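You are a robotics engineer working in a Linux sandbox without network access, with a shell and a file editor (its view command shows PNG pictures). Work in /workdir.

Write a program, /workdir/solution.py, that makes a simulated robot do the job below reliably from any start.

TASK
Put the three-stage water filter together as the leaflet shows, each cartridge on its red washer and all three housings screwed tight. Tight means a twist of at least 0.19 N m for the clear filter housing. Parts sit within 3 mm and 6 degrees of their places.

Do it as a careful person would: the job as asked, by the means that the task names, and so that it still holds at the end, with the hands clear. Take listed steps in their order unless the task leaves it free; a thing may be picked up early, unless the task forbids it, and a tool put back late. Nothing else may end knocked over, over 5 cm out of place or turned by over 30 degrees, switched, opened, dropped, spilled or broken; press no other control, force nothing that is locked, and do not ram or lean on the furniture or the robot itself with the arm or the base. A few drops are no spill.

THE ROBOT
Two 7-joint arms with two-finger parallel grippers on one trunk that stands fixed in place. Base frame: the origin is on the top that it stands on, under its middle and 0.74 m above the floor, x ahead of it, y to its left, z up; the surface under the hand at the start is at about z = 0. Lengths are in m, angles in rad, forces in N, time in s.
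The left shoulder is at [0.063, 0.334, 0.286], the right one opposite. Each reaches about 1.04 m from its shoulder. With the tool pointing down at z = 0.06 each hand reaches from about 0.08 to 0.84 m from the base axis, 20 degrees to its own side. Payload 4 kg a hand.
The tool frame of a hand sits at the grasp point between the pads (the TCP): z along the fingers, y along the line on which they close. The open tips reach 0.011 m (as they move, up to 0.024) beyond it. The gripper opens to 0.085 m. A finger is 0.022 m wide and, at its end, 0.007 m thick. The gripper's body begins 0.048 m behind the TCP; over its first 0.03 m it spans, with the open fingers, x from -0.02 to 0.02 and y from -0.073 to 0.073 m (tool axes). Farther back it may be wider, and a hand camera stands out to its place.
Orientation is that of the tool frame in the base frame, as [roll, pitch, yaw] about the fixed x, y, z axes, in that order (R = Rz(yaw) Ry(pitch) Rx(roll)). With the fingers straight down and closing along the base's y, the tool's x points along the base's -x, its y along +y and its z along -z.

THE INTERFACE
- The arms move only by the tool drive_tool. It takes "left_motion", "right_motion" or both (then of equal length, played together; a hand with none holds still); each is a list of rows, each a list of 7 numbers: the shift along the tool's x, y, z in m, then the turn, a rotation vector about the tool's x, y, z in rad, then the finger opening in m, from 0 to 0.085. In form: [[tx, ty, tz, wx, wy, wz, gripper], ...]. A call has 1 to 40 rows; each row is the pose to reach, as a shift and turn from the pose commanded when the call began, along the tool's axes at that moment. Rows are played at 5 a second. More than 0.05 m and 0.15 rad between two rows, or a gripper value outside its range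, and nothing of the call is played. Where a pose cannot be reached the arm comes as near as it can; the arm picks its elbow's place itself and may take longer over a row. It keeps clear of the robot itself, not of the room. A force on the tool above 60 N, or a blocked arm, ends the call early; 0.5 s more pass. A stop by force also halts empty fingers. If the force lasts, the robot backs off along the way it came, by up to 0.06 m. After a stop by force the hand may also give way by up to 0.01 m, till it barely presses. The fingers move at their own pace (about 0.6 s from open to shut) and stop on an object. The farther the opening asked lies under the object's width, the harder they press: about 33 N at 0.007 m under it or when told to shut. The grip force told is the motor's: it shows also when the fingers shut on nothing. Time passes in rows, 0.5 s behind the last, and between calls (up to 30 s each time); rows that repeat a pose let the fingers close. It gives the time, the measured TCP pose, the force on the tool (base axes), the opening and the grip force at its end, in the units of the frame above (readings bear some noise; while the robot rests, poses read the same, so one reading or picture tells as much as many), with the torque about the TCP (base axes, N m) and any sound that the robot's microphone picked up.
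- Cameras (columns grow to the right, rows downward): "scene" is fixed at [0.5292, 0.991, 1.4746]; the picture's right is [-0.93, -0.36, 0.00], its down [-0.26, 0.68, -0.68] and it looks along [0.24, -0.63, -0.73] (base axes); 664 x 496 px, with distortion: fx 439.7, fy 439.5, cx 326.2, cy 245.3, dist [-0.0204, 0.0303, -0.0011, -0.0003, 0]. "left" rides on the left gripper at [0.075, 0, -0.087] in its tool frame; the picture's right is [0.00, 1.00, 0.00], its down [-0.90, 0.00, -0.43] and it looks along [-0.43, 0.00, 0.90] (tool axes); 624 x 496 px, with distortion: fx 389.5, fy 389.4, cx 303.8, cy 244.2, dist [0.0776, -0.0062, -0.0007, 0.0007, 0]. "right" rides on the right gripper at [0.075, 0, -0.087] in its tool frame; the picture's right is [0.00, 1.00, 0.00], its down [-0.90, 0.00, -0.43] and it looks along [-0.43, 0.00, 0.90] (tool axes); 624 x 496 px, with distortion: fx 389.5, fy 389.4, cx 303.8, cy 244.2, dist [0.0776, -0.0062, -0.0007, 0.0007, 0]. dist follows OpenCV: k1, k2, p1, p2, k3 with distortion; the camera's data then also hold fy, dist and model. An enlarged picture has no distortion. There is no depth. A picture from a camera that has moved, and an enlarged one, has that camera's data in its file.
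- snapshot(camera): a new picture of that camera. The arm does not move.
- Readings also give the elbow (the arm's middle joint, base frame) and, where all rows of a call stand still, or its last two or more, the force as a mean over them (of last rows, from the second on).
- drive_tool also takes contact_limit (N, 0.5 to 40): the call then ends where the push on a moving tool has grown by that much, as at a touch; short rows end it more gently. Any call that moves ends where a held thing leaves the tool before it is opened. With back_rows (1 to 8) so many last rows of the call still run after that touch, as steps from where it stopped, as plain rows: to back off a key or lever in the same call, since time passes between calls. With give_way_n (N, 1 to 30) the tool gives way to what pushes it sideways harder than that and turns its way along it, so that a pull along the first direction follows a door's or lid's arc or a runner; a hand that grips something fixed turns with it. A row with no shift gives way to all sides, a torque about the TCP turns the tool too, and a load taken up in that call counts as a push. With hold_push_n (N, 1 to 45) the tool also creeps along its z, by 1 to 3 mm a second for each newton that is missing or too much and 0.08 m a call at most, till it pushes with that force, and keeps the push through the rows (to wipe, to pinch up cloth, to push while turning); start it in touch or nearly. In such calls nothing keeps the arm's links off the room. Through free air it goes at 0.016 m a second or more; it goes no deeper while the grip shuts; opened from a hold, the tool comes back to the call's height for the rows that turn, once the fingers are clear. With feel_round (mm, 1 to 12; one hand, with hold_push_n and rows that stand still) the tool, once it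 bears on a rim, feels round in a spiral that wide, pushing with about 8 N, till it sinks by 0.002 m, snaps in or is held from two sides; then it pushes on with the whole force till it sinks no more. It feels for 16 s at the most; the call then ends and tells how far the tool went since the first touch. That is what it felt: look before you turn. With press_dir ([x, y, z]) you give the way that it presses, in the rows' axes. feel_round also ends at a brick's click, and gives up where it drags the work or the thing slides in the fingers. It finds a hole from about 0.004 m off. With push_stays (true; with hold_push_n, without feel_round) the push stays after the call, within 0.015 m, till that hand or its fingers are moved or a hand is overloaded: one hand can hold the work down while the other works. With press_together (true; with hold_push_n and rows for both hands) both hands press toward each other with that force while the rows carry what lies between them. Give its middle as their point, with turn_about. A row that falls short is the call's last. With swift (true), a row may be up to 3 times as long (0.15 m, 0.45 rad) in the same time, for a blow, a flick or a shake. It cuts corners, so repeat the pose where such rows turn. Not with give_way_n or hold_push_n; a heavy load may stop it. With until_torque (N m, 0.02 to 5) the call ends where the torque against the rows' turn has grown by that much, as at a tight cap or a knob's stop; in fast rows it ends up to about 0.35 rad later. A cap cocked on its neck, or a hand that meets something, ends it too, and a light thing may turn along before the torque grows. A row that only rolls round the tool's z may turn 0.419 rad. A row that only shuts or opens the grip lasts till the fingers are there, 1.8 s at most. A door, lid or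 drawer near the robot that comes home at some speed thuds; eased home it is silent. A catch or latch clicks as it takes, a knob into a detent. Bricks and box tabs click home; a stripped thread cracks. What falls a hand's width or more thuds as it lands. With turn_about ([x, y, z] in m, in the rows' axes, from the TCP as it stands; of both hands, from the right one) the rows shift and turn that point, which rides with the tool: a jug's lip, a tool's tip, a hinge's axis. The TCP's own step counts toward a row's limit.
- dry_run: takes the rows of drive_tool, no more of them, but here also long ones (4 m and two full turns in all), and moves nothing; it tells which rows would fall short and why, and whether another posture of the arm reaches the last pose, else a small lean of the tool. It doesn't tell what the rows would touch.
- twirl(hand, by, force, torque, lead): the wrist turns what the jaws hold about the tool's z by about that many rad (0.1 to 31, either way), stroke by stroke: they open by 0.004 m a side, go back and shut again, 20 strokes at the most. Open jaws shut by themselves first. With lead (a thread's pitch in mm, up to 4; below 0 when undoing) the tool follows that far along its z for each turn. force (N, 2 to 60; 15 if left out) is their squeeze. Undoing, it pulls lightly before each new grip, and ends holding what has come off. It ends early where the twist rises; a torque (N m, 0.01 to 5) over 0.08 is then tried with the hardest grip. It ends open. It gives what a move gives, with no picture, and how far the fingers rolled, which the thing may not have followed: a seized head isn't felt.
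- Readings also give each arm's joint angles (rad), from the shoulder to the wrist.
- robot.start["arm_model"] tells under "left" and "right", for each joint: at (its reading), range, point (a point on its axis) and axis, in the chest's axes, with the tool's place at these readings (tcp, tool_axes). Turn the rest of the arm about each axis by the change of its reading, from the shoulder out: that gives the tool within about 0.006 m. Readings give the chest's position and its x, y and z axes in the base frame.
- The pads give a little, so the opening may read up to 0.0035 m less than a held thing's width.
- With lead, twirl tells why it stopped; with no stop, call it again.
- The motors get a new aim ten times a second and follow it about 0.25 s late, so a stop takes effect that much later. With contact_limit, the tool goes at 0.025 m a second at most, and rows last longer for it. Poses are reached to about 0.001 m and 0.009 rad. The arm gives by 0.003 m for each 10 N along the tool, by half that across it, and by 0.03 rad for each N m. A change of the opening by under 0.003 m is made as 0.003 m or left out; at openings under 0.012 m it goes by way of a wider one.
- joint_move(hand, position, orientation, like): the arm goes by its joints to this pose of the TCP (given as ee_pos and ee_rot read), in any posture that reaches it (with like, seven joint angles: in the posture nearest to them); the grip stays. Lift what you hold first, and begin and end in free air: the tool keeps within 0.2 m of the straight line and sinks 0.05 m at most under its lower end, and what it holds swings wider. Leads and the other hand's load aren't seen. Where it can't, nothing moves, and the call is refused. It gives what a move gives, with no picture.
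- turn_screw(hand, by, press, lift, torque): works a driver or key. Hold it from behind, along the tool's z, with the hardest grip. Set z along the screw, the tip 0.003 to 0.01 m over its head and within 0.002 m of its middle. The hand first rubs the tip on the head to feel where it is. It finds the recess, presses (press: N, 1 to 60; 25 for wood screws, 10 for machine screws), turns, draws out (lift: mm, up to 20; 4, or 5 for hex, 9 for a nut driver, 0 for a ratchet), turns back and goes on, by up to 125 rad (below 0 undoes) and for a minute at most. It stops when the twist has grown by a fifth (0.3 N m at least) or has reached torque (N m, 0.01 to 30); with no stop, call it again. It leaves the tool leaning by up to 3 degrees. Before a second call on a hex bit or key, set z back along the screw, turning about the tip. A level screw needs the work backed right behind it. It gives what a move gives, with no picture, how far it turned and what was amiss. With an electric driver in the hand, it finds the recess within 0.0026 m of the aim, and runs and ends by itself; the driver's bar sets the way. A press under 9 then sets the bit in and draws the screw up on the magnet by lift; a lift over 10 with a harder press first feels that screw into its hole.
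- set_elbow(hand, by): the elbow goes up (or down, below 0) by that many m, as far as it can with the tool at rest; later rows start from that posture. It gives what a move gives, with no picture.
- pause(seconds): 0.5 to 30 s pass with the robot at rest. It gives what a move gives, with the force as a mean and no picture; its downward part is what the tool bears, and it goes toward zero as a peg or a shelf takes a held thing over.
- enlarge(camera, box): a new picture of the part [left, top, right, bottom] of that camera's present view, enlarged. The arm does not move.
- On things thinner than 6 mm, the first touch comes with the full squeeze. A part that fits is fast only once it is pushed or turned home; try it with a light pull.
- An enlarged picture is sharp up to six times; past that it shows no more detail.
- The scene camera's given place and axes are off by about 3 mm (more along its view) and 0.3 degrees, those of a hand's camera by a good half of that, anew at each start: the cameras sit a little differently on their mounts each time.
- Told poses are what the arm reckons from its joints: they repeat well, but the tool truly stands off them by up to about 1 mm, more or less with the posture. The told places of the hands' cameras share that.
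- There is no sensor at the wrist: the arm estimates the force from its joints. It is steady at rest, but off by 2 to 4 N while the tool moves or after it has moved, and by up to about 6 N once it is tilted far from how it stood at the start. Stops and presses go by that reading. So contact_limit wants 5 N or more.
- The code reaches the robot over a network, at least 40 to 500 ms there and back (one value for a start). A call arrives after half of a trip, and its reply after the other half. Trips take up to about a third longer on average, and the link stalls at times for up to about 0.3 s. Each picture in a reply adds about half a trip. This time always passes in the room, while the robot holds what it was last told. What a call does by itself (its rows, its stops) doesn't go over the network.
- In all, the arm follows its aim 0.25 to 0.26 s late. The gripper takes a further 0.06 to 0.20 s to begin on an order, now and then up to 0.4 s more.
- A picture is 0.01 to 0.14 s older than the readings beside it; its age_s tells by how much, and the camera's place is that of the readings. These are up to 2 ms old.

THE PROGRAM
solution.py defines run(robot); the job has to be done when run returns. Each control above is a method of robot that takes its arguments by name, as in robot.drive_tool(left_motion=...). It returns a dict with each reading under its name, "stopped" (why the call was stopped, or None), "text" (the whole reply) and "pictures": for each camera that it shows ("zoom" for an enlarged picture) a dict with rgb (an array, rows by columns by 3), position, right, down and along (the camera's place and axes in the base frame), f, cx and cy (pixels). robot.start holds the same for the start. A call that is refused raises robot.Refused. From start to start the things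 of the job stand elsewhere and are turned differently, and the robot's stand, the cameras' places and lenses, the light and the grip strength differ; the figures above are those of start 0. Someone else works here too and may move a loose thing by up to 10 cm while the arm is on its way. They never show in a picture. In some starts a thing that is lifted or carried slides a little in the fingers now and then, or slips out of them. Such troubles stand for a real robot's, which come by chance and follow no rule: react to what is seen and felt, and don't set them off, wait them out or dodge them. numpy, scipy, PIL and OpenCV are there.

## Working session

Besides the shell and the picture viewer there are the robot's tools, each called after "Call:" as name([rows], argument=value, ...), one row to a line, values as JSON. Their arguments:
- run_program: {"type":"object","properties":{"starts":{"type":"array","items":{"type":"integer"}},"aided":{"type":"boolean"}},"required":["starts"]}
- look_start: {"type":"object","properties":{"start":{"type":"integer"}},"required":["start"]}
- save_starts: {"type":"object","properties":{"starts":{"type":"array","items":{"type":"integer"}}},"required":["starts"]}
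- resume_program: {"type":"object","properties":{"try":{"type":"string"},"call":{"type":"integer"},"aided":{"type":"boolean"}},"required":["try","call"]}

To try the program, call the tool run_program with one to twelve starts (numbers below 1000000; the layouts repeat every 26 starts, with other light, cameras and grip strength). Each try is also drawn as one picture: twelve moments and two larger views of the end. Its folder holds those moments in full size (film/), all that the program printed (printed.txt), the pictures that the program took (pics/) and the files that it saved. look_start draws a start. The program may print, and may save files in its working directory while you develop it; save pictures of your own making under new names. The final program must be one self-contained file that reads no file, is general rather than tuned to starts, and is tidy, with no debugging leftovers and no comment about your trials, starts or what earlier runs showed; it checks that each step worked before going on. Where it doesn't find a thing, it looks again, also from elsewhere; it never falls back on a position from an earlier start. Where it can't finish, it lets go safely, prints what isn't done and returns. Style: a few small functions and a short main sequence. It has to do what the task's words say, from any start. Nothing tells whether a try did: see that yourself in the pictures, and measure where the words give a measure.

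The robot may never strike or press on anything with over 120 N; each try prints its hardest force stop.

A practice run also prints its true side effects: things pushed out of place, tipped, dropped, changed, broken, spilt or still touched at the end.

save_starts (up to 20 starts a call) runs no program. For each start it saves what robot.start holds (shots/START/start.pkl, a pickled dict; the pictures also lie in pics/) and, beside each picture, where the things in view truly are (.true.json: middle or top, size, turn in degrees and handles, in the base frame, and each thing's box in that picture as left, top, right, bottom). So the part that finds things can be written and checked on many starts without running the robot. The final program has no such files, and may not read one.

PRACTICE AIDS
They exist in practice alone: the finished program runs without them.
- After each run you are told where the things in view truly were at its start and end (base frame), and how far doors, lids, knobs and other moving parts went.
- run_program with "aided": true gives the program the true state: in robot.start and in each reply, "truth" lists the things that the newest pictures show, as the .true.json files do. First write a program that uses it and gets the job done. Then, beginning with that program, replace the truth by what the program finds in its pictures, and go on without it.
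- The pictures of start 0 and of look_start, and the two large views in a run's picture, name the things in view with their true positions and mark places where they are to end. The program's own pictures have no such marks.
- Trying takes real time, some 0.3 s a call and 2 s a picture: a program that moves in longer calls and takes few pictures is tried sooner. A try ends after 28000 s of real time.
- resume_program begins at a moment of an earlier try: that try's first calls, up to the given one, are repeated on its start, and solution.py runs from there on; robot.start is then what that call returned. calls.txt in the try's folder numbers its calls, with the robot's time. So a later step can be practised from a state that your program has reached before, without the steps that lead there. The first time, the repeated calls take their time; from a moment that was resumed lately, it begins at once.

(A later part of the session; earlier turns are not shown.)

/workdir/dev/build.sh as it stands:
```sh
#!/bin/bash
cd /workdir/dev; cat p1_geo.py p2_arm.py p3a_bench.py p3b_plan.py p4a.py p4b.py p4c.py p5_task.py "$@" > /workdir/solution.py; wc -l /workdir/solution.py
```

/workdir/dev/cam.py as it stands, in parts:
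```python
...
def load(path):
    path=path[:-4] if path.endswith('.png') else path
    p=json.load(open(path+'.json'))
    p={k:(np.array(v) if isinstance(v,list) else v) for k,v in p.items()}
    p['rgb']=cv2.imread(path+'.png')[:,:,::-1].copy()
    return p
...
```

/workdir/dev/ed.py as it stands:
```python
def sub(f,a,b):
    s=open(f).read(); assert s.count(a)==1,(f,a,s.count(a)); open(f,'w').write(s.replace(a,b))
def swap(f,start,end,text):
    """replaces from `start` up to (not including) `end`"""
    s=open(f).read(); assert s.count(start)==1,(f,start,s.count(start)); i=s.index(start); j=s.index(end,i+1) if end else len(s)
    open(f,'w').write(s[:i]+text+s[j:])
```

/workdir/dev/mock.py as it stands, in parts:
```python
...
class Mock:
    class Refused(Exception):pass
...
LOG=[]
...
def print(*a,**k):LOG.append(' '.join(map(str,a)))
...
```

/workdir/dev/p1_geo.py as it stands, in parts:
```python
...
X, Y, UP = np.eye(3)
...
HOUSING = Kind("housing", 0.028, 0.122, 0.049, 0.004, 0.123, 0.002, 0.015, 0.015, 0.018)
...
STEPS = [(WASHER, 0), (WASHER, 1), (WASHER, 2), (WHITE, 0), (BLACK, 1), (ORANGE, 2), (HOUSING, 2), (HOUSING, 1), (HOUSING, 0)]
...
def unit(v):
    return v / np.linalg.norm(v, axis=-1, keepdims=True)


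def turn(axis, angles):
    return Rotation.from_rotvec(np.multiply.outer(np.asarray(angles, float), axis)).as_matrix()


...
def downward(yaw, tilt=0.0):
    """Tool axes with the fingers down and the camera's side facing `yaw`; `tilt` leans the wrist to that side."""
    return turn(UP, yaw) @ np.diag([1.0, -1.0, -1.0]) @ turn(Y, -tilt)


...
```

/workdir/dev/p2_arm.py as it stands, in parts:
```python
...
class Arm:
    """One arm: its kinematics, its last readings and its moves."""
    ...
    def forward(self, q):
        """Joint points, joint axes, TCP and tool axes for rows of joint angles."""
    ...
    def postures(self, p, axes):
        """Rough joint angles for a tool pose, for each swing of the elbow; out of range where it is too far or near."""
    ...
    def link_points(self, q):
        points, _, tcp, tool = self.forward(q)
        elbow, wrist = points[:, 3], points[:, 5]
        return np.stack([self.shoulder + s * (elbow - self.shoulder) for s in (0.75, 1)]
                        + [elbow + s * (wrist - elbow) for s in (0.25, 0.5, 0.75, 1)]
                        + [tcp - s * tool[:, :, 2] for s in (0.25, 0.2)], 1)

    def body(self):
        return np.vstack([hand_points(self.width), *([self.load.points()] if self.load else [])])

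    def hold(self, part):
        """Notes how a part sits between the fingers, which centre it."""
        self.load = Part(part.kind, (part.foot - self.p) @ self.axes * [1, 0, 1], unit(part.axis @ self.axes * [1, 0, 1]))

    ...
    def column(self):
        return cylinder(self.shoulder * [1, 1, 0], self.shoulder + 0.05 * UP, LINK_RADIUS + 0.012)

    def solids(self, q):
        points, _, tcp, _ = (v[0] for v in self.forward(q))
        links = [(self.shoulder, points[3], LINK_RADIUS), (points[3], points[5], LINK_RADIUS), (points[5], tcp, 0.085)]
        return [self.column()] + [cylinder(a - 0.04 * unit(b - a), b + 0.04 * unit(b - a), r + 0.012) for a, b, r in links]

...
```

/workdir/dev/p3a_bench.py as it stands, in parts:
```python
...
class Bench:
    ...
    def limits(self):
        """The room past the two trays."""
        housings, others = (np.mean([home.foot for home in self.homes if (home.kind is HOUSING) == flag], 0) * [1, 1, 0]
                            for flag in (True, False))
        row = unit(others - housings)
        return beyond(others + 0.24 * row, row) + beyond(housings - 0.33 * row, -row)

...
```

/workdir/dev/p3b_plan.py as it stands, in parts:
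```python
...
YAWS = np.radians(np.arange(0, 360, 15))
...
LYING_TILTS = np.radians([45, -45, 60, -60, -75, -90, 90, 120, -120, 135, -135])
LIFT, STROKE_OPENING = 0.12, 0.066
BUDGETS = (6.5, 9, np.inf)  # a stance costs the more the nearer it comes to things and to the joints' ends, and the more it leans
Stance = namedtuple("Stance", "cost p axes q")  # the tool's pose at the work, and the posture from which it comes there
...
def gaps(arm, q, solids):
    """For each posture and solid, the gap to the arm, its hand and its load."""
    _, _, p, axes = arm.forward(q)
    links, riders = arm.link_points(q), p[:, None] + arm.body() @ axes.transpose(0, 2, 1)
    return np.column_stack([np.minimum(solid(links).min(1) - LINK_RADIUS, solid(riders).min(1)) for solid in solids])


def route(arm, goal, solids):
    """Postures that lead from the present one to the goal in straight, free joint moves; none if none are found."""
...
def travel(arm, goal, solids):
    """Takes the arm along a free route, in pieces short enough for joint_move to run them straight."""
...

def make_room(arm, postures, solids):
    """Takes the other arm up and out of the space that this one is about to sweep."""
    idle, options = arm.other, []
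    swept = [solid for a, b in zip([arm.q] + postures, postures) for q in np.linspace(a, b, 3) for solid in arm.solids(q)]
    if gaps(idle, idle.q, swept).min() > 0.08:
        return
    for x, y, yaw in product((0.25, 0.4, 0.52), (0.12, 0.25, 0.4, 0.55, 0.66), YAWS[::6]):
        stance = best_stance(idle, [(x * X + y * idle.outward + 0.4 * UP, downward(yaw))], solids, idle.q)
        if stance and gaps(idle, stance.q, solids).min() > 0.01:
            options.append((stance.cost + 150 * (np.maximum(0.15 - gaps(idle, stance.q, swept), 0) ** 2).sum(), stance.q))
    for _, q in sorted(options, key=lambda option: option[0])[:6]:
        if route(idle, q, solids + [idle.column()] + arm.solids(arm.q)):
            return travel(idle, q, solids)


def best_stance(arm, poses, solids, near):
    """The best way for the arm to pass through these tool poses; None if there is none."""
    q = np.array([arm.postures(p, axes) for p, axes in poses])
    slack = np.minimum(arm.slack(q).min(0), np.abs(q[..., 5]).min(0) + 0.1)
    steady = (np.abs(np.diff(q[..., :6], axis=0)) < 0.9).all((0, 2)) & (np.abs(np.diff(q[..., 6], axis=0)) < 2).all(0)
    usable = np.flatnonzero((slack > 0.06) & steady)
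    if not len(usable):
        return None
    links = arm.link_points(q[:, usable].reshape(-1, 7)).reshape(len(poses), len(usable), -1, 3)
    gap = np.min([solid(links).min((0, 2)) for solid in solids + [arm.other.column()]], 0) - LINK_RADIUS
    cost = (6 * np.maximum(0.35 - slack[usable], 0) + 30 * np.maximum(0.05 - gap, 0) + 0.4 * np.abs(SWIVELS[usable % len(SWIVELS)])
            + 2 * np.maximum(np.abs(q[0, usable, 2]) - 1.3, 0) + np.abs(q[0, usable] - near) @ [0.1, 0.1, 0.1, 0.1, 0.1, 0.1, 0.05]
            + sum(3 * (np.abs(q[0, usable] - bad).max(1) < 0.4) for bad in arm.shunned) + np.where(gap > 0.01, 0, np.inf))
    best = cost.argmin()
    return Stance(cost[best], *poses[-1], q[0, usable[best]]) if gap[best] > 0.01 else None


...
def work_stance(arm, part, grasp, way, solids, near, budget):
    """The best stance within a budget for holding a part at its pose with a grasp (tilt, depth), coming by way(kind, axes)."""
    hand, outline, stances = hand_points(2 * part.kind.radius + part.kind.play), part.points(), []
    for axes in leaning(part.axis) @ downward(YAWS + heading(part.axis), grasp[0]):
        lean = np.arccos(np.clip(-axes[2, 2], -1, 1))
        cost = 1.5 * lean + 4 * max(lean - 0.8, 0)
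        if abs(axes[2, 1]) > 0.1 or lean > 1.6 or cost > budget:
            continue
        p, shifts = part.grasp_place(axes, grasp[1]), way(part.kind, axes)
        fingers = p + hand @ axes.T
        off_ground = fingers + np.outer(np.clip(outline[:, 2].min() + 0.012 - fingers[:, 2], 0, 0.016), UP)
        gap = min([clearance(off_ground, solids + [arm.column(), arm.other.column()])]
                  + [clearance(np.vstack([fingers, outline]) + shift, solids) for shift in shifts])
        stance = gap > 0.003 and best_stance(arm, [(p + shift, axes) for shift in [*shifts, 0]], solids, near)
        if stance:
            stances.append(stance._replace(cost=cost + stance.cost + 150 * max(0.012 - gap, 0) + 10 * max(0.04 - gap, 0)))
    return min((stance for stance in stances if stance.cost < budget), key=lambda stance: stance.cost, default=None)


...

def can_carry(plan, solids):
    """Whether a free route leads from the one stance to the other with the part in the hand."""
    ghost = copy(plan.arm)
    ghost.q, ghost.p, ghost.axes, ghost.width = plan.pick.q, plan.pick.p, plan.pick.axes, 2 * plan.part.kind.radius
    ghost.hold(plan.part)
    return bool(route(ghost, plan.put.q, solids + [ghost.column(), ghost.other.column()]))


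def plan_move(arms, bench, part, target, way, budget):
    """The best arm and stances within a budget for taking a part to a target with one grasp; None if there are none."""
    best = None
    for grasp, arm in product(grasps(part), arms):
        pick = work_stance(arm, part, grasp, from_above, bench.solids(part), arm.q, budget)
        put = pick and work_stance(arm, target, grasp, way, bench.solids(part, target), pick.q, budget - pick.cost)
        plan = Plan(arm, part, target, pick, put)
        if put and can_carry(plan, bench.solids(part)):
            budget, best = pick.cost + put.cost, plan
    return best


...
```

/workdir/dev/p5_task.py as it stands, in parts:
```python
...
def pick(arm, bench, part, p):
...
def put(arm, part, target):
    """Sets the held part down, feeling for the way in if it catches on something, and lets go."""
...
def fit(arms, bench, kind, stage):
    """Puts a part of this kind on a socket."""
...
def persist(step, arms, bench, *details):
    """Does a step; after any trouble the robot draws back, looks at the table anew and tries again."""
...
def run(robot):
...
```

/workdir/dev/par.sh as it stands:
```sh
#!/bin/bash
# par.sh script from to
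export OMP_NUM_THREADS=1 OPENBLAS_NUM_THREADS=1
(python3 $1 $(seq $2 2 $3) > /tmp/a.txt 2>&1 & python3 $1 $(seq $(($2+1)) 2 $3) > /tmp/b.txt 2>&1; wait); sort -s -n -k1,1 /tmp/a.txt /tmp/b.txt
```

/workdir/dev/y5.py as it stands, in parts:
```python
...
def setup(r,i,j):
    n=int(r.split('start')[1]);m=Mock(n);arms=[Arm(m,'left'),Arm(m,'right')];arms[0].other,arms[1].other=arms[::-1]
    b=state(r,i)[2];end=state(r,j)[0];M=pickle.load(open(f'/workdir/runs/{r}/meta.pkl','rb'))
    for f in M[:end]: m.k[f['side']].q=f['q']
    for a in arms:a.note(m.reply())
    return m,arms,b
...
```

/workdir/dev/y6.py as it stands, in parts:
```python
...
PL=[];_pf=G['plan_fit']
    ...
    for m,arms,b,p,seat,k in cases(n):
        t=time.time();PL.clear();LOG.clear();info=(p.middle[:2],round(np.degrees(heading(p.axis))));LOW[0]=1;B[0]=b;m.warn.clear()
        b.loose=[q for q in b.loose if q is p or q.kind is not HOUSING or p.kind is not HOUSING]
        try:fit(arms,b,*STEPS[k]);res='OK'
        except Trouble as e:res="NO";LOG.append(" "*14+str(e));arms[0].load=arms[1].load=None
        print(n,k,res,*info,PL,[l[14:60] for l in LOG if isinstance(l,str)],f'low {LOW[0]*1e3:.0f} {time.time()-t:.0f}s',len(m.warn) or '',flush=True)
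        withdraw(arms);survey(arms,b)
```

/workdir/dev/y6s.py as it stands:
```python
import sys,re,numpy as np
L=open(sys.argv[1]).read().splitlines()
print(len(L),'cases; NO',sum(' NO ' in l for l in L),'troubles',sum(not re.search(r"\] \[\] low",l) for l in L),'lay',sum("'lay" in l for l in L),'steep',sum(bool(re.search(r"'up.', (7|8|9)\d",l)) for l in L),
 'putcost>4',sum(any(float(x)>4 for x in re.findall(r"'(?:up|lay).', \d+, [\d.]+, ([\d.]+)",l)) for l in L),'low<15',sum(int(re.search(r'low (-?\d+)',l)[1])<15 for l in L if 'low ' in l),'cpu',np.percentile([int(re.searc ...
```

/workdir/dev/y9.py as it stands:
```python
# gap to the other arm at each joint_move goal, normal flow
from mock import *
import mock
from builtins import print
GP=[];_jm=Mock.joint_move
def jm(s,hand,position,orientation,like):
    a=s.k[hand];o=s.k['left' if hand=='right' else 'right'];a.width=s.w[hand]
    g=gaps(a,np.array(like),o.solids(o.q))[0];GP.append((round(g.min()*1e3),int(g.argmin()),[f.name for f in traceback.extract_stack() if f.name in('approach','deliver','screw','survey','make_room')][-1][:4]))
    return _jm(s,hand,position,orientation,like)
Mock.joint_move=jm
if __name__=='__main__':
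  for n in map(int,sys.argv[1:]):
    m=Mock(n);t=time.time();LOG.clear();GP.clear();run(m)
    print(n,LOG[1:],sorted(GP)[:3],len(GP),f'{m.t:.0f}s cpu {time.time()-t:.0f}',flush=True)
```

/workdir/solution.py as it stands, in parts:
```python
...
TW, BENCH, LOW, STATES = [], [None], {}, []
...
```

View /workdir/view/m.png

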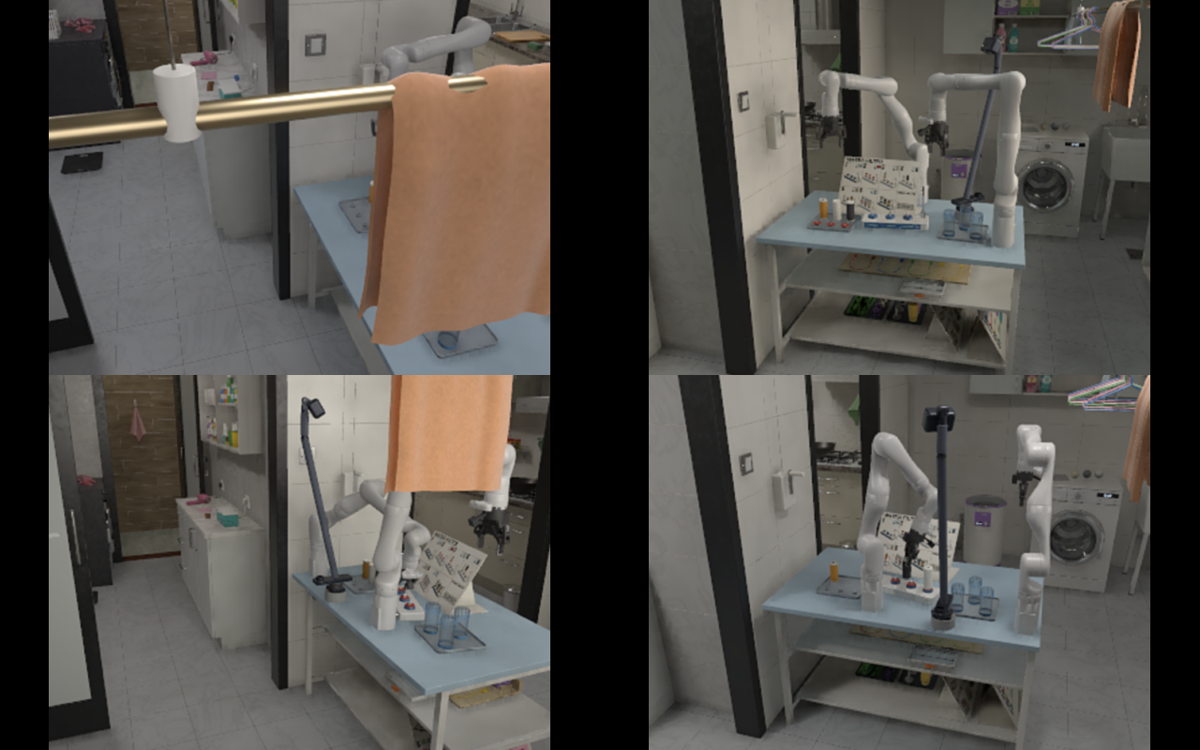

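```bash
cd /workdir/dev; python3 - <<'E'
from ed import *
sub('p3b_plan.py','''    for x, y, yaw in product((0.25, 0.4, 0.52), (0.12, 0.25, 0.4, 0.55, 0.66), YAWS[::6]):
        stance = best_stance(idle, [(x * X + y * idle.outward + 0.4 * UP, downward(yaw))], solids, idle.q)
''','''    for (x, y, z), yaw in product(WAITING_PLACES, YAWS[::6]):
        stance = best_stance(idle, [(x * X + y * idle.outward + z * UP, downward(yaw))], solids, idle.q)
''')
sub('p3b_plan.py',"LIFT, STROKE_OPENING = 0.12, 0.066\n","WAITING_PLACES = [*product((0.25, 0.4, 0.52), (0.12, 0.25, 0.4, 0.55, 0.66), [0.4]), *product((0.2, 0.3), (0.25, 0.4), [0.56])]\nLIFT, STROKE_OPENING = 0.12, 0.066\n")
E
cat > z1.py <<'E'
from y5 import *
import mock
r=sys.argv[1];m,arms,b=setup(r,int(sys.argv[2]),int(sys.argv[3]))
crank=np.array([.3,.39,.492]);_n=Arm.note;last={a.side:a.q for a in arms}
def note(s,rep):
    x=_n(s,rep)
    if s in arms:
        Q=np.linspace(last[s.side],s.q,10);last[s.side]=s.q;P,_,p,ax=s.forward(Q)
        L=np.concatenate([P[:,3,None]+np.linspace(0,1,12)[None,:,None]*(P[:,5]-P[:,3])[:,None],P[:,5,None]+np.linspace(0,.4,4)[None,:,None]*(p-P[:,5])[:,None],s.shoulder+np.linspace(.3,1,8)[None,:,None]*(P[:,3]-s.shoulder)[:,None]],1)
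        H=p[:,None]+s.body()@ax.transpose(0,2,1)
        d=np.linalg.norm(L-crank,axis=2);e=np.linalg.norm(H-crank,axis=2)
        if d.min()<.2 or e.min()<.12:print(s.side,[f.name for f in traceback.extract_stack()][-6:-2],round(d.min(),3),L.reshape(-1,3)[d.argmin()],round(e.min(),3),s.q.round(2))
    return x
Arm.note=note
fit(arms,b,*STEPS[len(b.fitted)])
E
python3 z1.py 029_start2 2 1 | cut -c1-200; grep -n "^3[0-9][0-9] \|^2[2-9][0-9] " ../runs/029_start2/printed.txt | cut -c1-130 | head -20
```

```text
29:221   lower short -0.6 [1.5 2.6 1.9]
30:224   DROP 0.07 [ 0.7 -1.6  0. ]
31:226 TROUBLE in ('check', 'white cartridge', 0) dropped on purpose
33:302 bench 12 [ 240.8 -188.6   71. ] 
40:302 == white cartridge left lying to [ 389.3 -517.2    0. ] tilt 60 cost 2.2 4.0
41:340   see white cartridge 0.55 False [-1.6 -1.2 -2.1] tilt 101 vs 98.5
42:342   see white cartridge 0.62 False [ 0.6  0.3 -1.1] tilt 101 vs 101.1
43:346   lower short 0.0 [ 0.5  3.2 -1.4]
44:361    peek white cartridge 0.72 moved [ 0.3 -1.3  5.5] err [-0.6 -2.   1.8]
45:366   lower short 6.4 [-3.4  0.   2.3]
46:369 == white cartridge right  to [ 205.  -292.5   57. ] tilt 30 cost 1.0 1.4
47:387   see white cartridge 0.88 True [ 1.4 -2.2  4. ]
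48:388   see white cartridge 0.90 False [-1.2 -0.  -0.1]
49:392   lower short 0.3 [-1.4 -0.6  2.5]
```

```bash
cd /workdir/dev; ./par.sh y9.py 0 25 | sed "s/\['The filter is assembled.'\]//" | cut -c1-150
```

```text
0  [(41, 0, 'appr'), (84, 0, 'appr'), (96, 3, 'surv')] 58 500s cpu 10
1  [(36, 3, 'deli'), (47, 1, 'appr'), (50, 1, 'scre')] 73 537s cpu 16
2  [(31, 1, 'appr'), (36, 1, 'appr'), (37, 0, 'deli')] 88 564s cpu 24
3  [(38, 1, 'scre'), (50, 3, 'appr'), (52, 0, 'deli')] 70 540s cpu 18
4  [(30, 1, 'appr'), (39, 1, 'scre'), (42, 3, 'deli')] 75 555s cpu 19
5  [(41, 1, 'deli'), (44, 1, 'scre'), (45, 0, 'appr')] 87 560s cpu 24
6  [(32, 1, 'scre'), (33, 1, 'appr'), (46, 3, 'deli')] 76 558s cpu 16
7  [(17, 1, 'scre'), (36, 0, 'deli'), (42, 1, 'scre')] 76 565s cpu 21
8  [(33, 1, 'appr'), (36, 3, 'deli'), (40, 1, 'scre')] 74 551s cpu 16
9  [(40, 0, 'appr'), (49, 1, 'scre'), (51, 1, 'deli')] 72 535s cpu 20
10  [(21, 1, 'scre'), (36, 0, 'deli'), (42, 1, 'make')] 78 559s cpu 23
11  [(31, 0, 'deli'), (40, 1, 'scre'), (42, 0, 'deli')] 71 542s cpu 20
12  [(61, 3, 'deli'), (63, 3, 'deli'), (73, 3, 'deli')] 50 468s cpu 11
13  [(33, 1, 'appr'), (37, 1, 'scre'), (39, 3, 'deli')] 77 557s cpu 14
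14  [(33, 1, 'appr'), (42, 3, 'deli'), (45, 1, 'deli')] 79 561s cpu 16
15  [(23, 1, 'scre'), (31, 1, 'make'), (34, 0, 'deli')] 81 562s cpu 22
16  [(32, 1, 'scre'), (40, 3, 'appr'), (44, 0, 'deli')] 75 557s cpu 19
17  [(24, 3, 'appr'), (26, 3, 'deli'), (29, 0, 'appr')] 68 525s cpu 15
18  [(22, 1, 'scre'), (54, 1, 'scre'), (55, 0, 'deli')] 72 546s cpu 18
19  [(21, 1, 'scre'), (29, 1, 'scre'), (30, 3, 'make')] 72 547s cpu 18
20  [(39, 1, 'scre'), (47, 3, 'appr'), (49, 0, 'deli')] 72 545s cpu 18
21  [(52, 1, 'scre'), (53, 1, 'deli'), (56, 3, 'make')] 76 542s cpu 19
22  [(18, 3, 'appr'), (32, 0, 'appr'), (37, 1, 'deli')] 73 535s cpu 17
23  [(27, 1, 'scre'), (41, 1, 'appr'), (49, 0, 'deli')] 72 544s cpu 15
24  [(28, 1, 'scre'), (33, 1, 'appr'), (42, 3, 'deli')] 75 570s cpu 15
25  [(19, 1, 'scre'), (30, 1, 'deli'), (52, 1, 'deli')] 70 562s cpu 18
```

```bash
cd /workdir/dev; grep -n WAITING p3b_plan.py | cut -c1-160; cat > z2.py <<'E'
from y5 import *
m,arms,b=setup('029_start38',2,1);a=arms[1]
for x,y,z,t in ((.2,.4,.56,0),(.3,.4,.56,0),(.25,.4,.4,0),(.25,.4,.48,0),(.25,.4,.56,-.5),(.25,.4,.6,-.8),(.25,.4,.7,-1.),(.25,.4,.7,-1.4)):
    o=[]
    for yaw in YAWS[::6]:
        s=best_stance(a,[(np.array([x,-y,z]),turn(Y,t)@downward(yaw))],b.solids(),a.q)
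        o.append(s and round(s.cost,1));q=s.q if s else None
    print(x,y,z,t,o,q)
E
python3 z2.py; sed -i 's/d.min()<.2 or e.min()<.12/d.min()<.26 and s.side=="left" or e.min()<.2/' z1.py; python3 z1.py 029_start2 2 1 2>&1 | cut -c1-200 | tail -12
```

```text
8:WAITING_PLACES = [*product((0.25, 0.4, 0.52), (0.12, 0.25, 0.4, 0.55, 0.66), [0.4]), *product((0.2, 0.3), (0.25, 0.4), [0.56])]
70:    for (x, y, z), yaw in product(WAITING_PLACES, YAWS[::6]):
0.2 0.4 0.56 0 [None, None, None, None] None
0.3 0.4 0.56 0 [None, None, None, None] None
0.25 0.4 0.4 0 [np.float64(0.3), np.float64(0.2), np.float64(0.7), np.float64(0.4)] [-0.353 -0.268 -0.     1.782  0.     1.627 -1.218]
0.25 0.4 0.48 0 [np.float64(1.4), np.float64(1.3), np.float64(1.5), np.float64(1.5)] [-0.353 -0.234 -0.     1.501  0.     1.875 -1.218]
0.25 0.4 0.56 -0.5 [np.float64(0.9), np.float64(0.8), np.float64(1.0), np.float64(0.9)] [-0.698 -0.461  0.086  1.463 -0.312  1.761 -0.907]
0.25 0.4 0.6 -0.8 [np.float64(1.0), np.float64(0.9), np.float64(1.2), np.float64(1.1)] [-0.759 -0.567  0.234  1.531 -0.52   1.657 -0.767]
0.25 0.4 0.7 -1.0 [np.float64(1.1), np.float64(1.1), np.float64(1.3), np.float64(1.2)] [-0.761 -0.519  0.334  1.296 -0.697  1.726 -0.811]
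0.25 0.4 0.7 -1.4 [np.float64(1.1), np.float64(1.1), np.float64(1.3), np.float64(1.2)] [-1.193 -0.597  0.441  1.723 -1.185  1.722 -0.369]
```

```bash
cd /workdir/dev; python3 - <<'E'
from ed import *
sub('p3b_plan.py','''    for (x, y, z), yaw in product(WAITING_PLACES, YAWS[::6]):
        stance = best_stance(idle, [(x * X + y * idle.outward + z * UP, downward(yaw))], solids, idle.q)
''','''    for (x, y, z, pitch), yaw in product(WAITING_POSES, YAWS[::6]):
        stance = best_stance(idle, [(x * X + y * idle.outward + z * UP, turn(Y, pitch) @ downward(yaw))], solids, idle.q)
''')
swap('p3b_plan.py',"WAITING_PLACES = ","LIFT, STROKE","# Where an idle hand may wait, as (ahead, outward, height, pitch)\nWAITING_POSES = [*product((0.25, 0.4, 0.52), (0.12, 0.25, 0.4, 0.55, 0.66), [0.4], [0]), (0.28, 0.33, 0.58, -0.7)]\n")
E
sed -i 's/^crank=/w=[p for p in b.loose if p.kind is WHITE][0];w.foot=np.array([.2941,.1463,.0343]);w.axis=unit(np.array([.88,.448,-.148]))\ncrank=/' z1.py; sed -i 's/d.min()<.26 and s.side=="left" or e.min()<.2/d.min()<.17 or e.min()<.12/' z1.py;  python3 z1.py 029_start2 1 1 2>&1 | cut -c1-200 | tail -12
```

```text
left ['<module>', 'fit', 'pick', 'grip'] 0.147 [0.306 0.257 0.43 ] 0.401 [ 0.3   1.05  0.32  1.67 -0.66  1.45 -0.04]
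left ['fit', 'deliver', 'glide', 'slide'] 0.13 [0.265 0.265 0.488] 0.301 [ 0.33  0.81  0.36  1.68 -0.59  1.64 -0.16]
left ['<module>', 'fit', 'deliver', 'travel'] 0.127 [0.267 0.267 0.485] 0.301 [ 0.31  0.82  0.36  1.56 -0.67  1.62  1.24]
left ['<module>', 'fit', 'deliver', 'travel'] 0.124 [0.27  0.27  0.483] 0.313 [ 0.3   0.83  0.35  1.44 -0.76  1.6   2.64]
left ['deliver', 'put', 'glide', 'slide'] 0.124 [0.27  0.27  0.483] 0.313 [ 0.28  0.97  0.33  1.48 -0.8   1.47  2.75]
left ['deliver', 'put', 'glide', 'slide'] 0.131 [0.295 0.266 0.452] 0.366 [ 0.28  0.97  0.33  1.48 -0.8   1.46  2.75]
left ['deliver', 'put', 'lower', 'slide'] 0.131 [0.295 0.265 0.451] 0.369 [ 0.28  1.03  0.32  1.48 -0.82  1.42  2.79]
left ['fit', 'deliver', 'put', 'grip'] 0.137 [0.304 0.264 0.437] 0.391 [ 0.28  1.03  0.32  1.48 -0.82  1.42  2.79]
left ['deliver', 'put', 'glide', 'slide'] 0.125 [0.278 0.269 0.475] 0.328 [ 0.29  0.87  0.35  1.46 -0.77  1.55  2.68]
left ['<module>', 'fit', 'approach', 'grip'] 0.125 [0.278 0.269 0.475] 0.328 [ 0.29  0.87  0.35  1.46 -0.77  1.55  2.68]
left ['<module>', 'fit', 'approach', 'travel'] 0.125 [0.278 0.269 0.475] 0.302 [ 0.34  0.7   0.41  1.55 -0.64  1.41  2.44]
left ['<module>', 'fit', 'approach', 'travel'] 0.134 [0.242 0.27  0.509] 0.302 [ 0.88  0.45  0.55  1.66 -0.26  1.1   1.58]
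```

```bash
cd /workdir/dev; ./par.sh y9.py 0 25 | sed "s/\['The filter is assembled.'\]//" | cut -c1-150
```

```text
0  [(41, 0, 'appr'), (84, 0, 'appr'), (96, 3, 'surv')] 58 500s cpu 12
1  [(36, 3, 'deli'), (47, 1, 'appr'), (50, 1, 'scre')] 73 537s cpu 18
2  [(31, 1, 'appr'), (36, 1, 'appr'), (37, 0, 'deli')] 88 564s cpu 26
3  [(38, 1, 'scre'), (50, 3, 'appr'), (52, 0, 'deli')] 70 540s cpu 20
4  [(30, 1, 'appr'), (39, 1, 'scre'), (42, 3, 'deli')] 75 555s cpu 21
5  [(41, 1, 'deli'), (44, 1, 'scre'), (45, 0, 'appr')] 87 560s cpu 28
6  [(32, 1, 'scre'), (33, 1, 'appr'), (46, 3, 'deli')] 76 558s cpu 19
7  [(17, 1, 'scre'), (36, 0, 'deli'), (42, 1, 'scre')] 76 565s cpu 23
8  [(33, 1, 'appr'), (36, 3, 'deli'), (40, 1, 'scre')] 74 551s cpu 17
9  [(40, 0, 'appr'), (49, 1, 'scre'), (51, 1, 'deli')] 72 535s cpu 22
10  [(21, 1, 'scre'), (36, 0, 'deli'), (42, 1, 'make')] 78 559s cpu 26
11  [(31, 0, 'deli'), (40, 1, 'scre'), (42, 0, 'deli')] 71 542s cpu 23
12  [(61, 3, 'deli'), (63, 3, 'deli'), (73, 3, 'deli')] 50 468s cpu 13
13  [(33, 1, 'appr'), (37, 1, 'scre'), (39, 3, 'deli')] 77 557s cpu 18
14  [(33, 1, 'appr'), (42, 3, 'deli'), (45, 1, 'deli')] 79 561s cpu 20
15  [(23, 1, 'scre'), (31, 1, 'make'), (34, 0, 'deli')] 81 562s cpu 26
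16  [(32, 1, 'scre'), (40, 3, 'appr'), (44, 0, 'deli')] 75 557s cpu 22
17  [(24, 3, 'appr'), (26, 3, 'deli'), (29, 0, 'appr')] 68 525s cpu 18
18  [(22, 1, 'scre'), (54, 1, 'scre'), (55, 0, 'deli')] 72 546s cpu 21
19  [(21, 1, 'scre'), (29, 1, 'scre'), (30, 3, 'make')] 72 547s cpu 22
20  [(39, 1, 'scre'), (47, 3, 'appr'), (49, 0, 'deli')] 72 545s cpu 22
21  [(52, 1, 'scre'), (53, 1, 'deli'), (56, 3, 'make')] 76 542s cpu 24
22  [(18, 3, 'appr'), (32, 0, 'appr'), (37, 1, 'deli')] 73 535s cpu 21
23  [(27, 1, 'scre'), (41, 1, 'appr'), (49, 0, 'deli')] 72 544s cpu 18
24  [(28, 1, 'scre'), (33, 1, 'appr'), (42, 3, 'deli')] 75 570s cpu 18
25  [(19, 1, 'scre'), (30, 1, 'deli'), (52, 1, 'deli')] 70 562s cpu 21
```

```bash
cd /workdir/dev; cat > z3.py <<'E'
import pickle,numpy as np
M=pickle.load(open('/workdir/runs/029_start2/meta.pkl','rb'));last=None
for m in M:
    c=[t for t in m['truth'] or [] if 'crank' in t['name']]
    if c:
        s=str({k:v for k,v in c[0].items() if k not in('box','name')})
        if s!=last:print(round(m['t']),m['tag'],s[:420])
        last=s
import json,glob
for f in glob.glob('/workdir/shots/2/pics/*scene*.true.json'):print([t for t in json.load(open(f)) if 'crank' in t['name']] if isinstance(json.load(open(f)),list) else str(json.load(open(f)))[:100])
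E
python3 z3.py; ls ../runs/029_start2/film
```

```text
7 survey {'centre': [0.3, 0.39, 0.492], 'handles': [[0.3, 0.37, 0.51]], 'moves': 'turns', 'axis': [0.0, 1.0, 0.0], 'pivot': [0.3, 0.414, 0.425], 'now': 0.0, 'shut_open': [0.0, 1080.0]}
387 ('pick', 'white cartridge') {'centre': [0.302, 0.39, 0.492], 'handles': [[0.302, 0.37, 0.51]], 'moves': 'turns', 'axis': [0.0, 1.0, 0.0], 'pivot': [0.3, 0.414, 0.425], 'now': 1.5, 'shut_open': [0.0, 1080.0]}
{'time_s': 0.0, 'things': [{'name': 'water filter base', 'centre': [0.241, -0.188, 0.106], 'size': [
00_0s.png
01_35s.png
02_69s.png
03_141s.png
04_196s.png
05_274s.png
06_373s.png
07_511s.png
08_711s.png
09_880s.png
10_1030s.png
11_1187s.png
```

```bash
cd /workdir/dev; python3 z1.py 029_start2 1 1 2>&1 | sort -k6,6 | awk '{print}' | cut -c1-170 | sort -t']' -k2,2 | head -5; cat >> z3.py <<'E'
from y5 import *
m=Mock(2);a=Arm(m,'left');crank=np.array([.3,.36,.51])
for x in M:
    if x['side']=='left' and x['t']<390:
        a.width=x['width'];P,_,p,ax=a.forward(x['q']);L=np.vstack([np.linspace(a.shoulder,P[0,3],10),np.linspace(P[0,3],P[0,5],10),np.linspace(P[0,5],p[0],10)]);d=np.linalg.norm(L-crank,axis=1)
        if d.min()<.17:print(round(x['t']),x['tag'],d.min().round(3),d.argmin(),L[d.argmin()],x['q'].round(2))
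E
python3 z3.py | tail -n +4
```

```text
left ['<module>', 'fit', 'deliver', 'travel'] 0.124 [0.27  0.27  0.483] 0.313 [ 0.3   0.83  0.35  1.44 -0.76  1.6   2.64]
left ['deliver', 'put', 'glide', 'slide'] 0.124 [0.27  0.27  0.483] 0.313 [ 0.28  0.97  0.33  1.48 -0.8   1.47  2.75]
left ['<module>', 'fit', 'approach', 'grip'] 0.125 [0.278 0.269 0.475] 0.328 [ 0.29  0.87  0.35  1.46 -0.77  1.55  2.68]
left ['<module>', 'fit', 'approach', 'travel'] 0.125 [0.278 0.269 0.475] 0.302 [ 0.34  0.7   0.41  1.55 -0.64  1.41  2.44]
left ['deliver', 'put', 'glide', 'slide'] 0.125 [0.278 0.269 0.475] 0.328 [ 0.29  0.87  0.35  1.46 -0.77  1.55  2.68]
340 ('pick', 'white cartridge') 0.131 6 [0.211 0.264 0.513] [ 0.44  0.62  0.46  1.87 -0.61  1.39 -0.24]
342 ('pick', 'white cartridge') 0.12 7 [0.267 0.246 0.525] [ 0.41  0.74  0.42  1.92 -0.68  1.25 -0.15]
```

```bash
cd /workdir/dev; cat > z4.py <<'E'
# normal flow: nearest approach of links to the wall limit (upper block), and plan costs
from mock import *
import mock
from builtins import print
G=mock.__dict__;LOW=[];_jm=Mock.joint_move;_dt=Mock.drive_tool;C=[];_pf=G['plan_fit']
def pf(*a):
    p=_pf(*a);C.append(p.pick.cost+p.put.cost);return p
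G['plan_fit']=pf
def rec(s,a,q0):
    b=s.bench;h,o=(np.mean([x.foot for x in b.homes if (x.kind is HOUSING)==f],0)*[1,1,0] for f in(True,False));row=unit(o-h)
    L=a.link_points(np.linspace(q0,a.q,8)).reshape(-1,3);L=L[(L[:,0]>.2)&(L[:,2]>.35)]
    if len(L):LOW.append(round(((L-o)@row).max()*1e3))
def jm(s,hand,**k):
    a=s.k[hand];q0=a.q;r=_jm(s,hand,**k);rec(s,a,q0);return r
def dt(s,**k):
    a=s.k['left' if k.get('left_motion') else 'right'];q0=a.q;r=_dt(s,**k);rec(s,a,q0);return r
Mock.joint_move=jm;Mock.drive_tool=dt
for n in map(int,sys.argv[1:]):
    m=Mock(n);LOG.clear();LOW.clear();C.clear();run(m)
    print(n,'' if len(LOG)==2 else LOG[1:],f'{max(LOW)}/{sum(C):.1f}/{max(C):.1f}',flush=True)
E
./par.sh z4.py 0 25 | tr '\n' ';'; echo; sed -i 's/others + 0.24 \* row/others + 0.225 * row/' p3a_bench.py;  ./par.sh z4.py 0 25 | tr '\n' ';'
```

```text
0  112/7.2/1.8;1  131/16.1/3.4;2  163/18.3/3.3;3  145/15.6/3.1;4  130/17.8/3.6;5  152/19.4/4.0;6  134/16.6/3.4;7  152/23.2/4.5;8  136/16.6/3.4;9  166/15.1/3.0;10  150/16.1/3.5;11  154/16.8/3.6;12  206/7.0/1.5;13  150/17.4/3.4;14  140/18.3/3.6;15  126/17.6/3.6;16  140/16.5/3.4;17  128/16.8/3.5;18  152/22.2/4.5;19  150/22.7/4.3;20  133/17.0/3.4;21  162/19.9/3.8;22  133/14.2/2.9;23  136/18.5/3.7;24  135/16.8/3.5;25  141/15.9/3.3;
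0  112/7.2/1.8;1  131/16.1/3.4;2  163/18.5/3.3;3  145/15.6/3.1;4  125/17.7/3.4;5  133/19.8/4.0;6  128/16.5/3.4;7  152/24.0/4.7;8  131/16.2/3.3;9  166/15.1/3.0;10  150/16.3/3.5;11  154/16.8/3.6;12  206/7.0/1.5;13  150/17.3/3.4;14  136/18.6/3.6;15  126/17.7/3.6;16  140/16.5/3.4;17  128/16.8/3.5;18  142/22.8/4.5;19  136/23.7/4.4;20  133/17.0/3.4;21  141/20.2/3.8;22  128/14.2/2.9;23  136/18.2/3.7;24  130/16.5/3.4;25  141/15.9/3.3;
```

```bash
cd /workdir/dev; python3 - <<'E'
from ed import *
sub('y6.py',"for n in map(int,sys.argv[1:]):\n",'''_jm=Mock.joint_move
def jm(s,hand,position,orientation,like):
    a=s.k[hand];o=s.k['left' if hand=='right' else 'right'];a.width=s.w[hand]
    g=gaps(a,np.array(like),o.solids(o.q))[0]
    if g.min()<.018:raise s.Refused(f'{g.argmin()} {g.min()*1e3:.0f}')
    return _jm(s,hand,position,orientation,like)
Mock.joint_move=jm
for n in map(int,sys.argv[1:]):
''')
sub('y6.py',"try:fit(arms,b,*STEPS[k])","try:persist(fit,arms,b,*STEPS[k])")
sub('y6.py',"l[14:60]","l[18:62].replace('arm does not get on','')")
E
timeout 3000 ./par.sh y6.py 0 25 | grep -v Gimbal > /tmp/new.txt;  python3 y6s.py /tmp/new.txt; grep -v "\] \[\] low" /tmp/new.txt | cut -c1-250
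```

```text
Still running in the background as job /tmp/bash_jobs.1000/942524dc499f (pid 9138).
```

```bash
cd /workdir/dev; pgrep -af y6.py | head -3; sort -s -n -k1,1 /tmp/a.txt /tmp/b.txt | grep "^[0-9]" > /tmp/part.txt; python3 y6s.py /tmp/part.txt; grep -v "\] \[\] low" /tmp/part.txt | cut -c1-250
```

```text
9141 timeout 3000 ./par.sh y6.py 0 25
9143 /bin/bash ./par.sh y6.py 0 25
9144 /bin/bash ./par.sh y6.py 0 25
102 cases; NO 11 troubles 15 lay 36 steep 2 putcost>4 3 low<15 6 cpu [ 17.   33.9 131. ]
0 8 OK [0.082 0.145] -112 [('layr', 0, 0.8, 1.5), ('layr', 0, 0.8, 1.7), ('upr', 45, 1.8, 1.6), ('upr', 45, 1.8, 1.8), ('fitr', 10, 0.8, 0.6)] ['right  (refused: 0 18).', 'right  (refused: 0 16).'] low 48 32s 
3 5 NO [0.325 0.206] 41 [('layr', 0, 0.8, 0.3), ('layr', 0, 0.8, 0.3), ('layr', 0, 0.9, 0.5), ('layr', 0, 1.1, 0.5), ('layr', 0, 1.1, 0.5), ('layr', 0, 1.1, 0.5)] ['right  (refused: 3 -12).', 'right  (refused: 3 17).', 'right  (refused: 3 10).', 'rig
4 3 NO [0.116 0.206] 133 [('layr', 0, 0.6, 0.6), ('layr', 0, 1.0, 0.7), ('layr', 0, 0.9, 0.7), ('layr', 0, 1.4, 0.7), ('layr', 0, 1.8, 0.7), ('layr', 0, 2.1, 0.5)] ['right  (refused: 1 10).', ' left  (refused: 3 -46).', 'right  (refused: 1 9).', 'rig
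4 5 OK [0.3   0.163] -21 [('upr', 60, 1.4, 3.1), ('upl', 60, 1.5, 3.1), ('fitl', 20, 1.2, 1.1)] ['right  (refused: 3 14).'] low 30 28s 
4 6 NO [ 0.055 -0.422] 179 [] ['her arm can take the housing to its socket.', 'her arm can take the housing to its socket.', 'her arm can take the housing to its socket.', 'her arm can take the housing to its socket.', 'her arm can take the housing t
4 6 NO [ 0.135 -0.425] -150 [] ['her arm can take the housing to its socket.', 'her arm can take the housing to its socket.', 'her arm can take the housing to its socket.', 'her arm can take the housing to its socket.', 'her arm can take the housing 
5 8 NO [ 0.061 -0.23 ] -177 [] ['her arm can take the housing to its socket.', 'her arm can take the housing to its socket.', 'her arm can take the housing to its socket.', 'her arm can take the housing to its socket.', 'her arm can take the housing 
6 3 NO [0.135 0.156] 135 [('layr', 0, 0.7, 1.2), ('layr', 0, 1.5, 0.5), ('layr', 0, 0.8, 1.1), ('layr', 0, 1.6, 0.5), ('layr', 0, 1.0, 1.3), ('layr', 0, 1.4, 0.7)] ['right  (refused: 1 7).', ' left  (refused: 3 -24).', 'right  (refused: 1 7).', ' lef
6 5 OK [0.252 0.159] 3 [('upr', 45, 1.9, 1.6), ('upl', 45, 1.8, 1.9), ('fitl', 20, 1.1, 1.1)] ['right  (refused: 3 1).'] low 25 31s 
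7 6 NO [ 0.051 -0.094] -161 [] ['her arm can take the housing to its socket.', 'her arm can take the housing to its socket.', 'her arm can take the housing to its socket.', 'her arm can take the housing to its socket.', 'her arm can take the housing 
8 3 NO [0.148 0.125] 118 [('layr', 0, 1.7, 0.7), ('layr', 0, 1.7, 0.9), ('layr', 0, 1.9, 0.8), ('layr', 0, 1.6, 1.3), ('layr', 0, 1.9, 1.0), ('layr', 0, 2.1, 0.7)] ['right  (refused: 3 18).', ' left  (refused: 3 -25).', 'right  (refused: 1 7).', ' le
8 5 NO [0.187 0.192] 172 [('upr', 45, 3.3, 1.5), ('upr', 45, 3.4, 1.5), ('upr', 45, 3.6, 1.7), ('upr', 45, 3.7, 1.7), ('upr', 45, 4.1, 1.7), ('upr', 45, 4.0, 1.9)] ['right  (refused: 1 10).', 'right  (refused: 1 10).', 'right  (refused: 1 13).', ' le
11 3 NO [0.359 0.193] 46 [('layr', 0, 0.7, 0.3)] ['right  (refused: 3 -5).', ' right  (refused: 2 -75).', ' right  (refused: 2 -55).', 're is no room to look from.', ' left  (refused: 2 -62).', 're is no room to look from.', ' left  (refused: 2 -62).
11 5 NO [0.324 0.227] 25 [('layr', 0, 0.9, 0.3)] ['right  (refused: 1 18).', ' right  (refused: 2 -77).', ' right  (refused: 2 -77).', 're is no room to look from.', ' right  (refused: 2 -61).', 're is no room to look from.', ' left  (refused: 2 -79)
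14 5 OK [0.266 0.233] -10 [('upr', 45, 2.0, 1.4), ('upr', 45, 2.1, 1.4), ('upl', 45, 2.0, 1.5), ('fitl', 20, 1.1, 1.2)] ['right  (refused: 3 -10).', 'right  (refused: 3 13).'] low 34 67s 
```

```bash
cd /workdir/dev; kill -- -$(cat /tmp/bash_jobs.1000/942524dc499f/pid) 2>/dev/null; pkill -f y6.py; python3 - <<'E'
from ed import *
swap('p3b_plan.py',"WAITING_POSES = ","LIFT, STROKE","""WAITING_POSES = [*product((0.25, 0.4, 0.52), (0.12, 0.25, 0.4, 0.55, 0.66), [0.4], [0]), *product((0.28, 0.45), (0.2, 0.33), [0.65], [-0.9])]
""")
swap('p3b_plan.py',"def make_room(","def best_stance(",'''def waiting_stances(arm, postures, solids):
    """Where the other arm can wait while this one takes these postures."""
    idle, taken = arm.other, [solid for q in postures for solid in arm.solids(q)]
    for (x, y, z, pitch), yaw in product(WAITING_POSES, YAWS[::6]):
        stance = best_stance(idle, [(x * X + y * idle.outward + z * UP, turn(Y, pitch) @ downward(yaw))], solids, idle.q)
        if (stance and gaps(idle, stance.q, solids).min() > 0.01
                and gaps(arm, postures, idle.solids(stance.q)).min() > 0.022):
            yield stance


def make_room(arm, postures, solids):
    """Takes the other arm up and out of the space that this one is about to sweep."""
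    def cost(stance):
        return stance.cost + 150 * (np.maximum(0.15 - gaps(idle, stance.q, swept), 0) ** 2).sum()

    idle = arm.other
    swept = [solid for a, b in zip([arm.q] + postures, postures) for q in np.linspace(a, b, 3) for solid in arm.solids(q)]
    if gaps(idle, idle.q, swept).min() > 0.08:
        return
    for stance in sorted(waiting_stances(arm, postures, solids), key=cost)[:6]:
        if route(idle, stance.q, solids + [idle.column()] + arm.solids(arm.q)):
            return travel(idle, stance.q, solids)


''')
sub('p3b_plan.py',"    idle, taken = arm.other, [solid for q in postures for solid in arm.solids(q)]\n","    idle = arm.other\n")
sub('p3b_plan.py','''        if (stance and gaps(idle, stance.q, solids).min() > 0.01
                and gaps(arm, postures, idle.solids(stance.q)).min() > 0.022):
''','''        if stance and gaps(idle, stance.q, solids).min() > 0.01 and gaps(arm, postures, idle.solids(stance.q)).min() > 0.022:
''')
swap('p3b_plan.py',"def can_carry(","def plan_move(",'''def can_carry(plan, solids):
    """Whether the other arm can keep out of the way, and a free route leads from stance to stance with the part in the hand."""
    ghost = copy(plan.arm)
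    ghost.q, ghost.p, ghost.axes, ghost.width = plan.pick.q, plan.pick.p, plan.pick.axes, 2 * plan.part.kind.radius
    ghost.hold(plan.part)
    return (any(waiting_stances(ghost, [plan.pick.q, plan.put.q], solids))
            and route(ghost, plan.put.q, solids + [ghost.column(), ghost.other.column()]))


''')
sub('p3b_plan.py','''            if stance:
                cost = stance.cost + 8 / steps''','''            if stance:
                cost = stance.cost + 8 / steps''')
sub('y6.py',"        t=time.time();PL.clear()","        if os.environ.get('KS') and str(k) not in os.environ['KS']:continue\n        t=time.time();PL.clear()")
sub('y6.py',"import mock\n","import mock,os\n")
E
grep -n "def plan_strokes" -A18 p3b_plan.py | tail -9; export OMP_NUM_THREADS=1 OPENBLAS_NUM_THREADS=1 KS=345
(timeout 540 python3 -W ignore y6.py 3 6 11 > /tmp/a.txt 2>&1 & timeout 540 python3 -W ignore y6.py 4 8 14 > /tmp/b.txt 2>&1; wait); cat /tmp/a.txt /tmp/b.txt | cut -c1-230
```

```text
197-            sweep = first - np.arange(steps + 1)
198-            poses = [(p + rise * UP, downward(YAWS[i], tilt)) for rise, i in [(0.055, first), *product([0], sweep[::2])]]
199-            stance = gap[sweep].min() > 0.003 and best_stance(arm, poses, solids, arm.q)
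200-            if stance:
201-                cost = stance.cost + 8 / steps + 150 * max(0.007 - gap[sweep].min(), 0)
202-                options.append((cost, arm, steps * YAWS[1], stance._replace(axes=poses[0][1])))
203-        if options:
204-            return min(options, key=lambda option: option[0])[1:]
205-    raise Trouble("neither arm can turn the housing")
3 3 OK [0.196 0.066] -150 [('upl', 60, 2.8, 3.5), ('fitl', 0, 0.5, 0.2)] [] low -1 9s 
3 4 OK [0.195 0.014] 172 [('layr', 0, 1.8, 0.5), ('upr', 60, 1.2, 3.1), ('fitl', 0, 0.4, 0.5)] [] low 21 39s 
3 5 NO [0.325 0.206] 41 [('layr', 0, 0.8, 0.3), ('layr', 0, 1.0, 0.3), ('layr', 0, 0.9, 0.5), ('layr', 0, 1.1, 0.5), ('layr', 0, 1.1, 0.5), ('layr', 0, 1.3, 0.6)] ['right  (refused: 3 -2).', 'right  (refused: 3 3).', 'right  (refu
6 3 NO [0.135 0.156] 135 [('layr', 0, 0.7, 1.2), ('layr', 0, 0.8, 1.1), ('layr', 0, 1.2, 1.3), ('layr', 0, 1.4, 0.7), ('layr', 0, 1.8, 0.7), ('layr', 0, 1.8, 0.9)] ['right  (refused: 1 9).', 'right  (refused: 1 15).', ' left  (ref
6 4 OK [0.282 0.11 ] 44 [('upl', 45, 2.1, 1.9), ('fitl', 0, 0.6, 0.5)] [] low 25 17s 
6 5 OK [0.252 0.159] 3 [('upr', 45, 1.9, 1.6), ('upr', 45, 2.0, 1.7), ('upl', 45, 1.8, 1.9), ('fitl', 20, 1.1, 1.1)] ['right  (refused: 3 0).', 'right  (refused: 3 11).'] low 25 66s 
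4 3 OK [0.116 0.206] 133 [('layl', 30, 2.7, 1.5), ('upr', 45, 2.3, 1.9), ('fitl', 0, 0.4, 0.2)] [] low 30 35s 
4 4 OK [0.226 0.085] 64 [('upr', 60, 1.5, 3.6), ('fitl', 0, 0.5, 0.5)] [] low 44 21s 
4 5 OK [0.3   0.163] -21 [('upr', 60, 1.4, 3.1), ('upl', 60, 1.5, 3.1), ('fitl', 20, 1.2, 1.1)] ['right  (refused: 3 -16).'] low 48 40s 
8 3 NO [0.148 0.125] 118 [('layr', 0, 1.7, 0.7), ('layr', 0, 1.7, 0.9), ('layr', 0, 1.9, 0.8), ('layr', 0, 1.6, 1.3), ('layr', 0, 2.0, 1.0), ('layr', 0, 1.9, 1.1)] ['right  (refused: 3 13).', ' right  (refused: 2 -12).', 'right  (
Traceback (most recent call last):
  File "/workdir/dev/y6.py", line 33, in <module>
    withdraw(arms);survey(arms,b)
                   ~~~~~~^^^^^^^^
  File "<string>", line 889, in survey
mock.Trouble: not all parts are found
```

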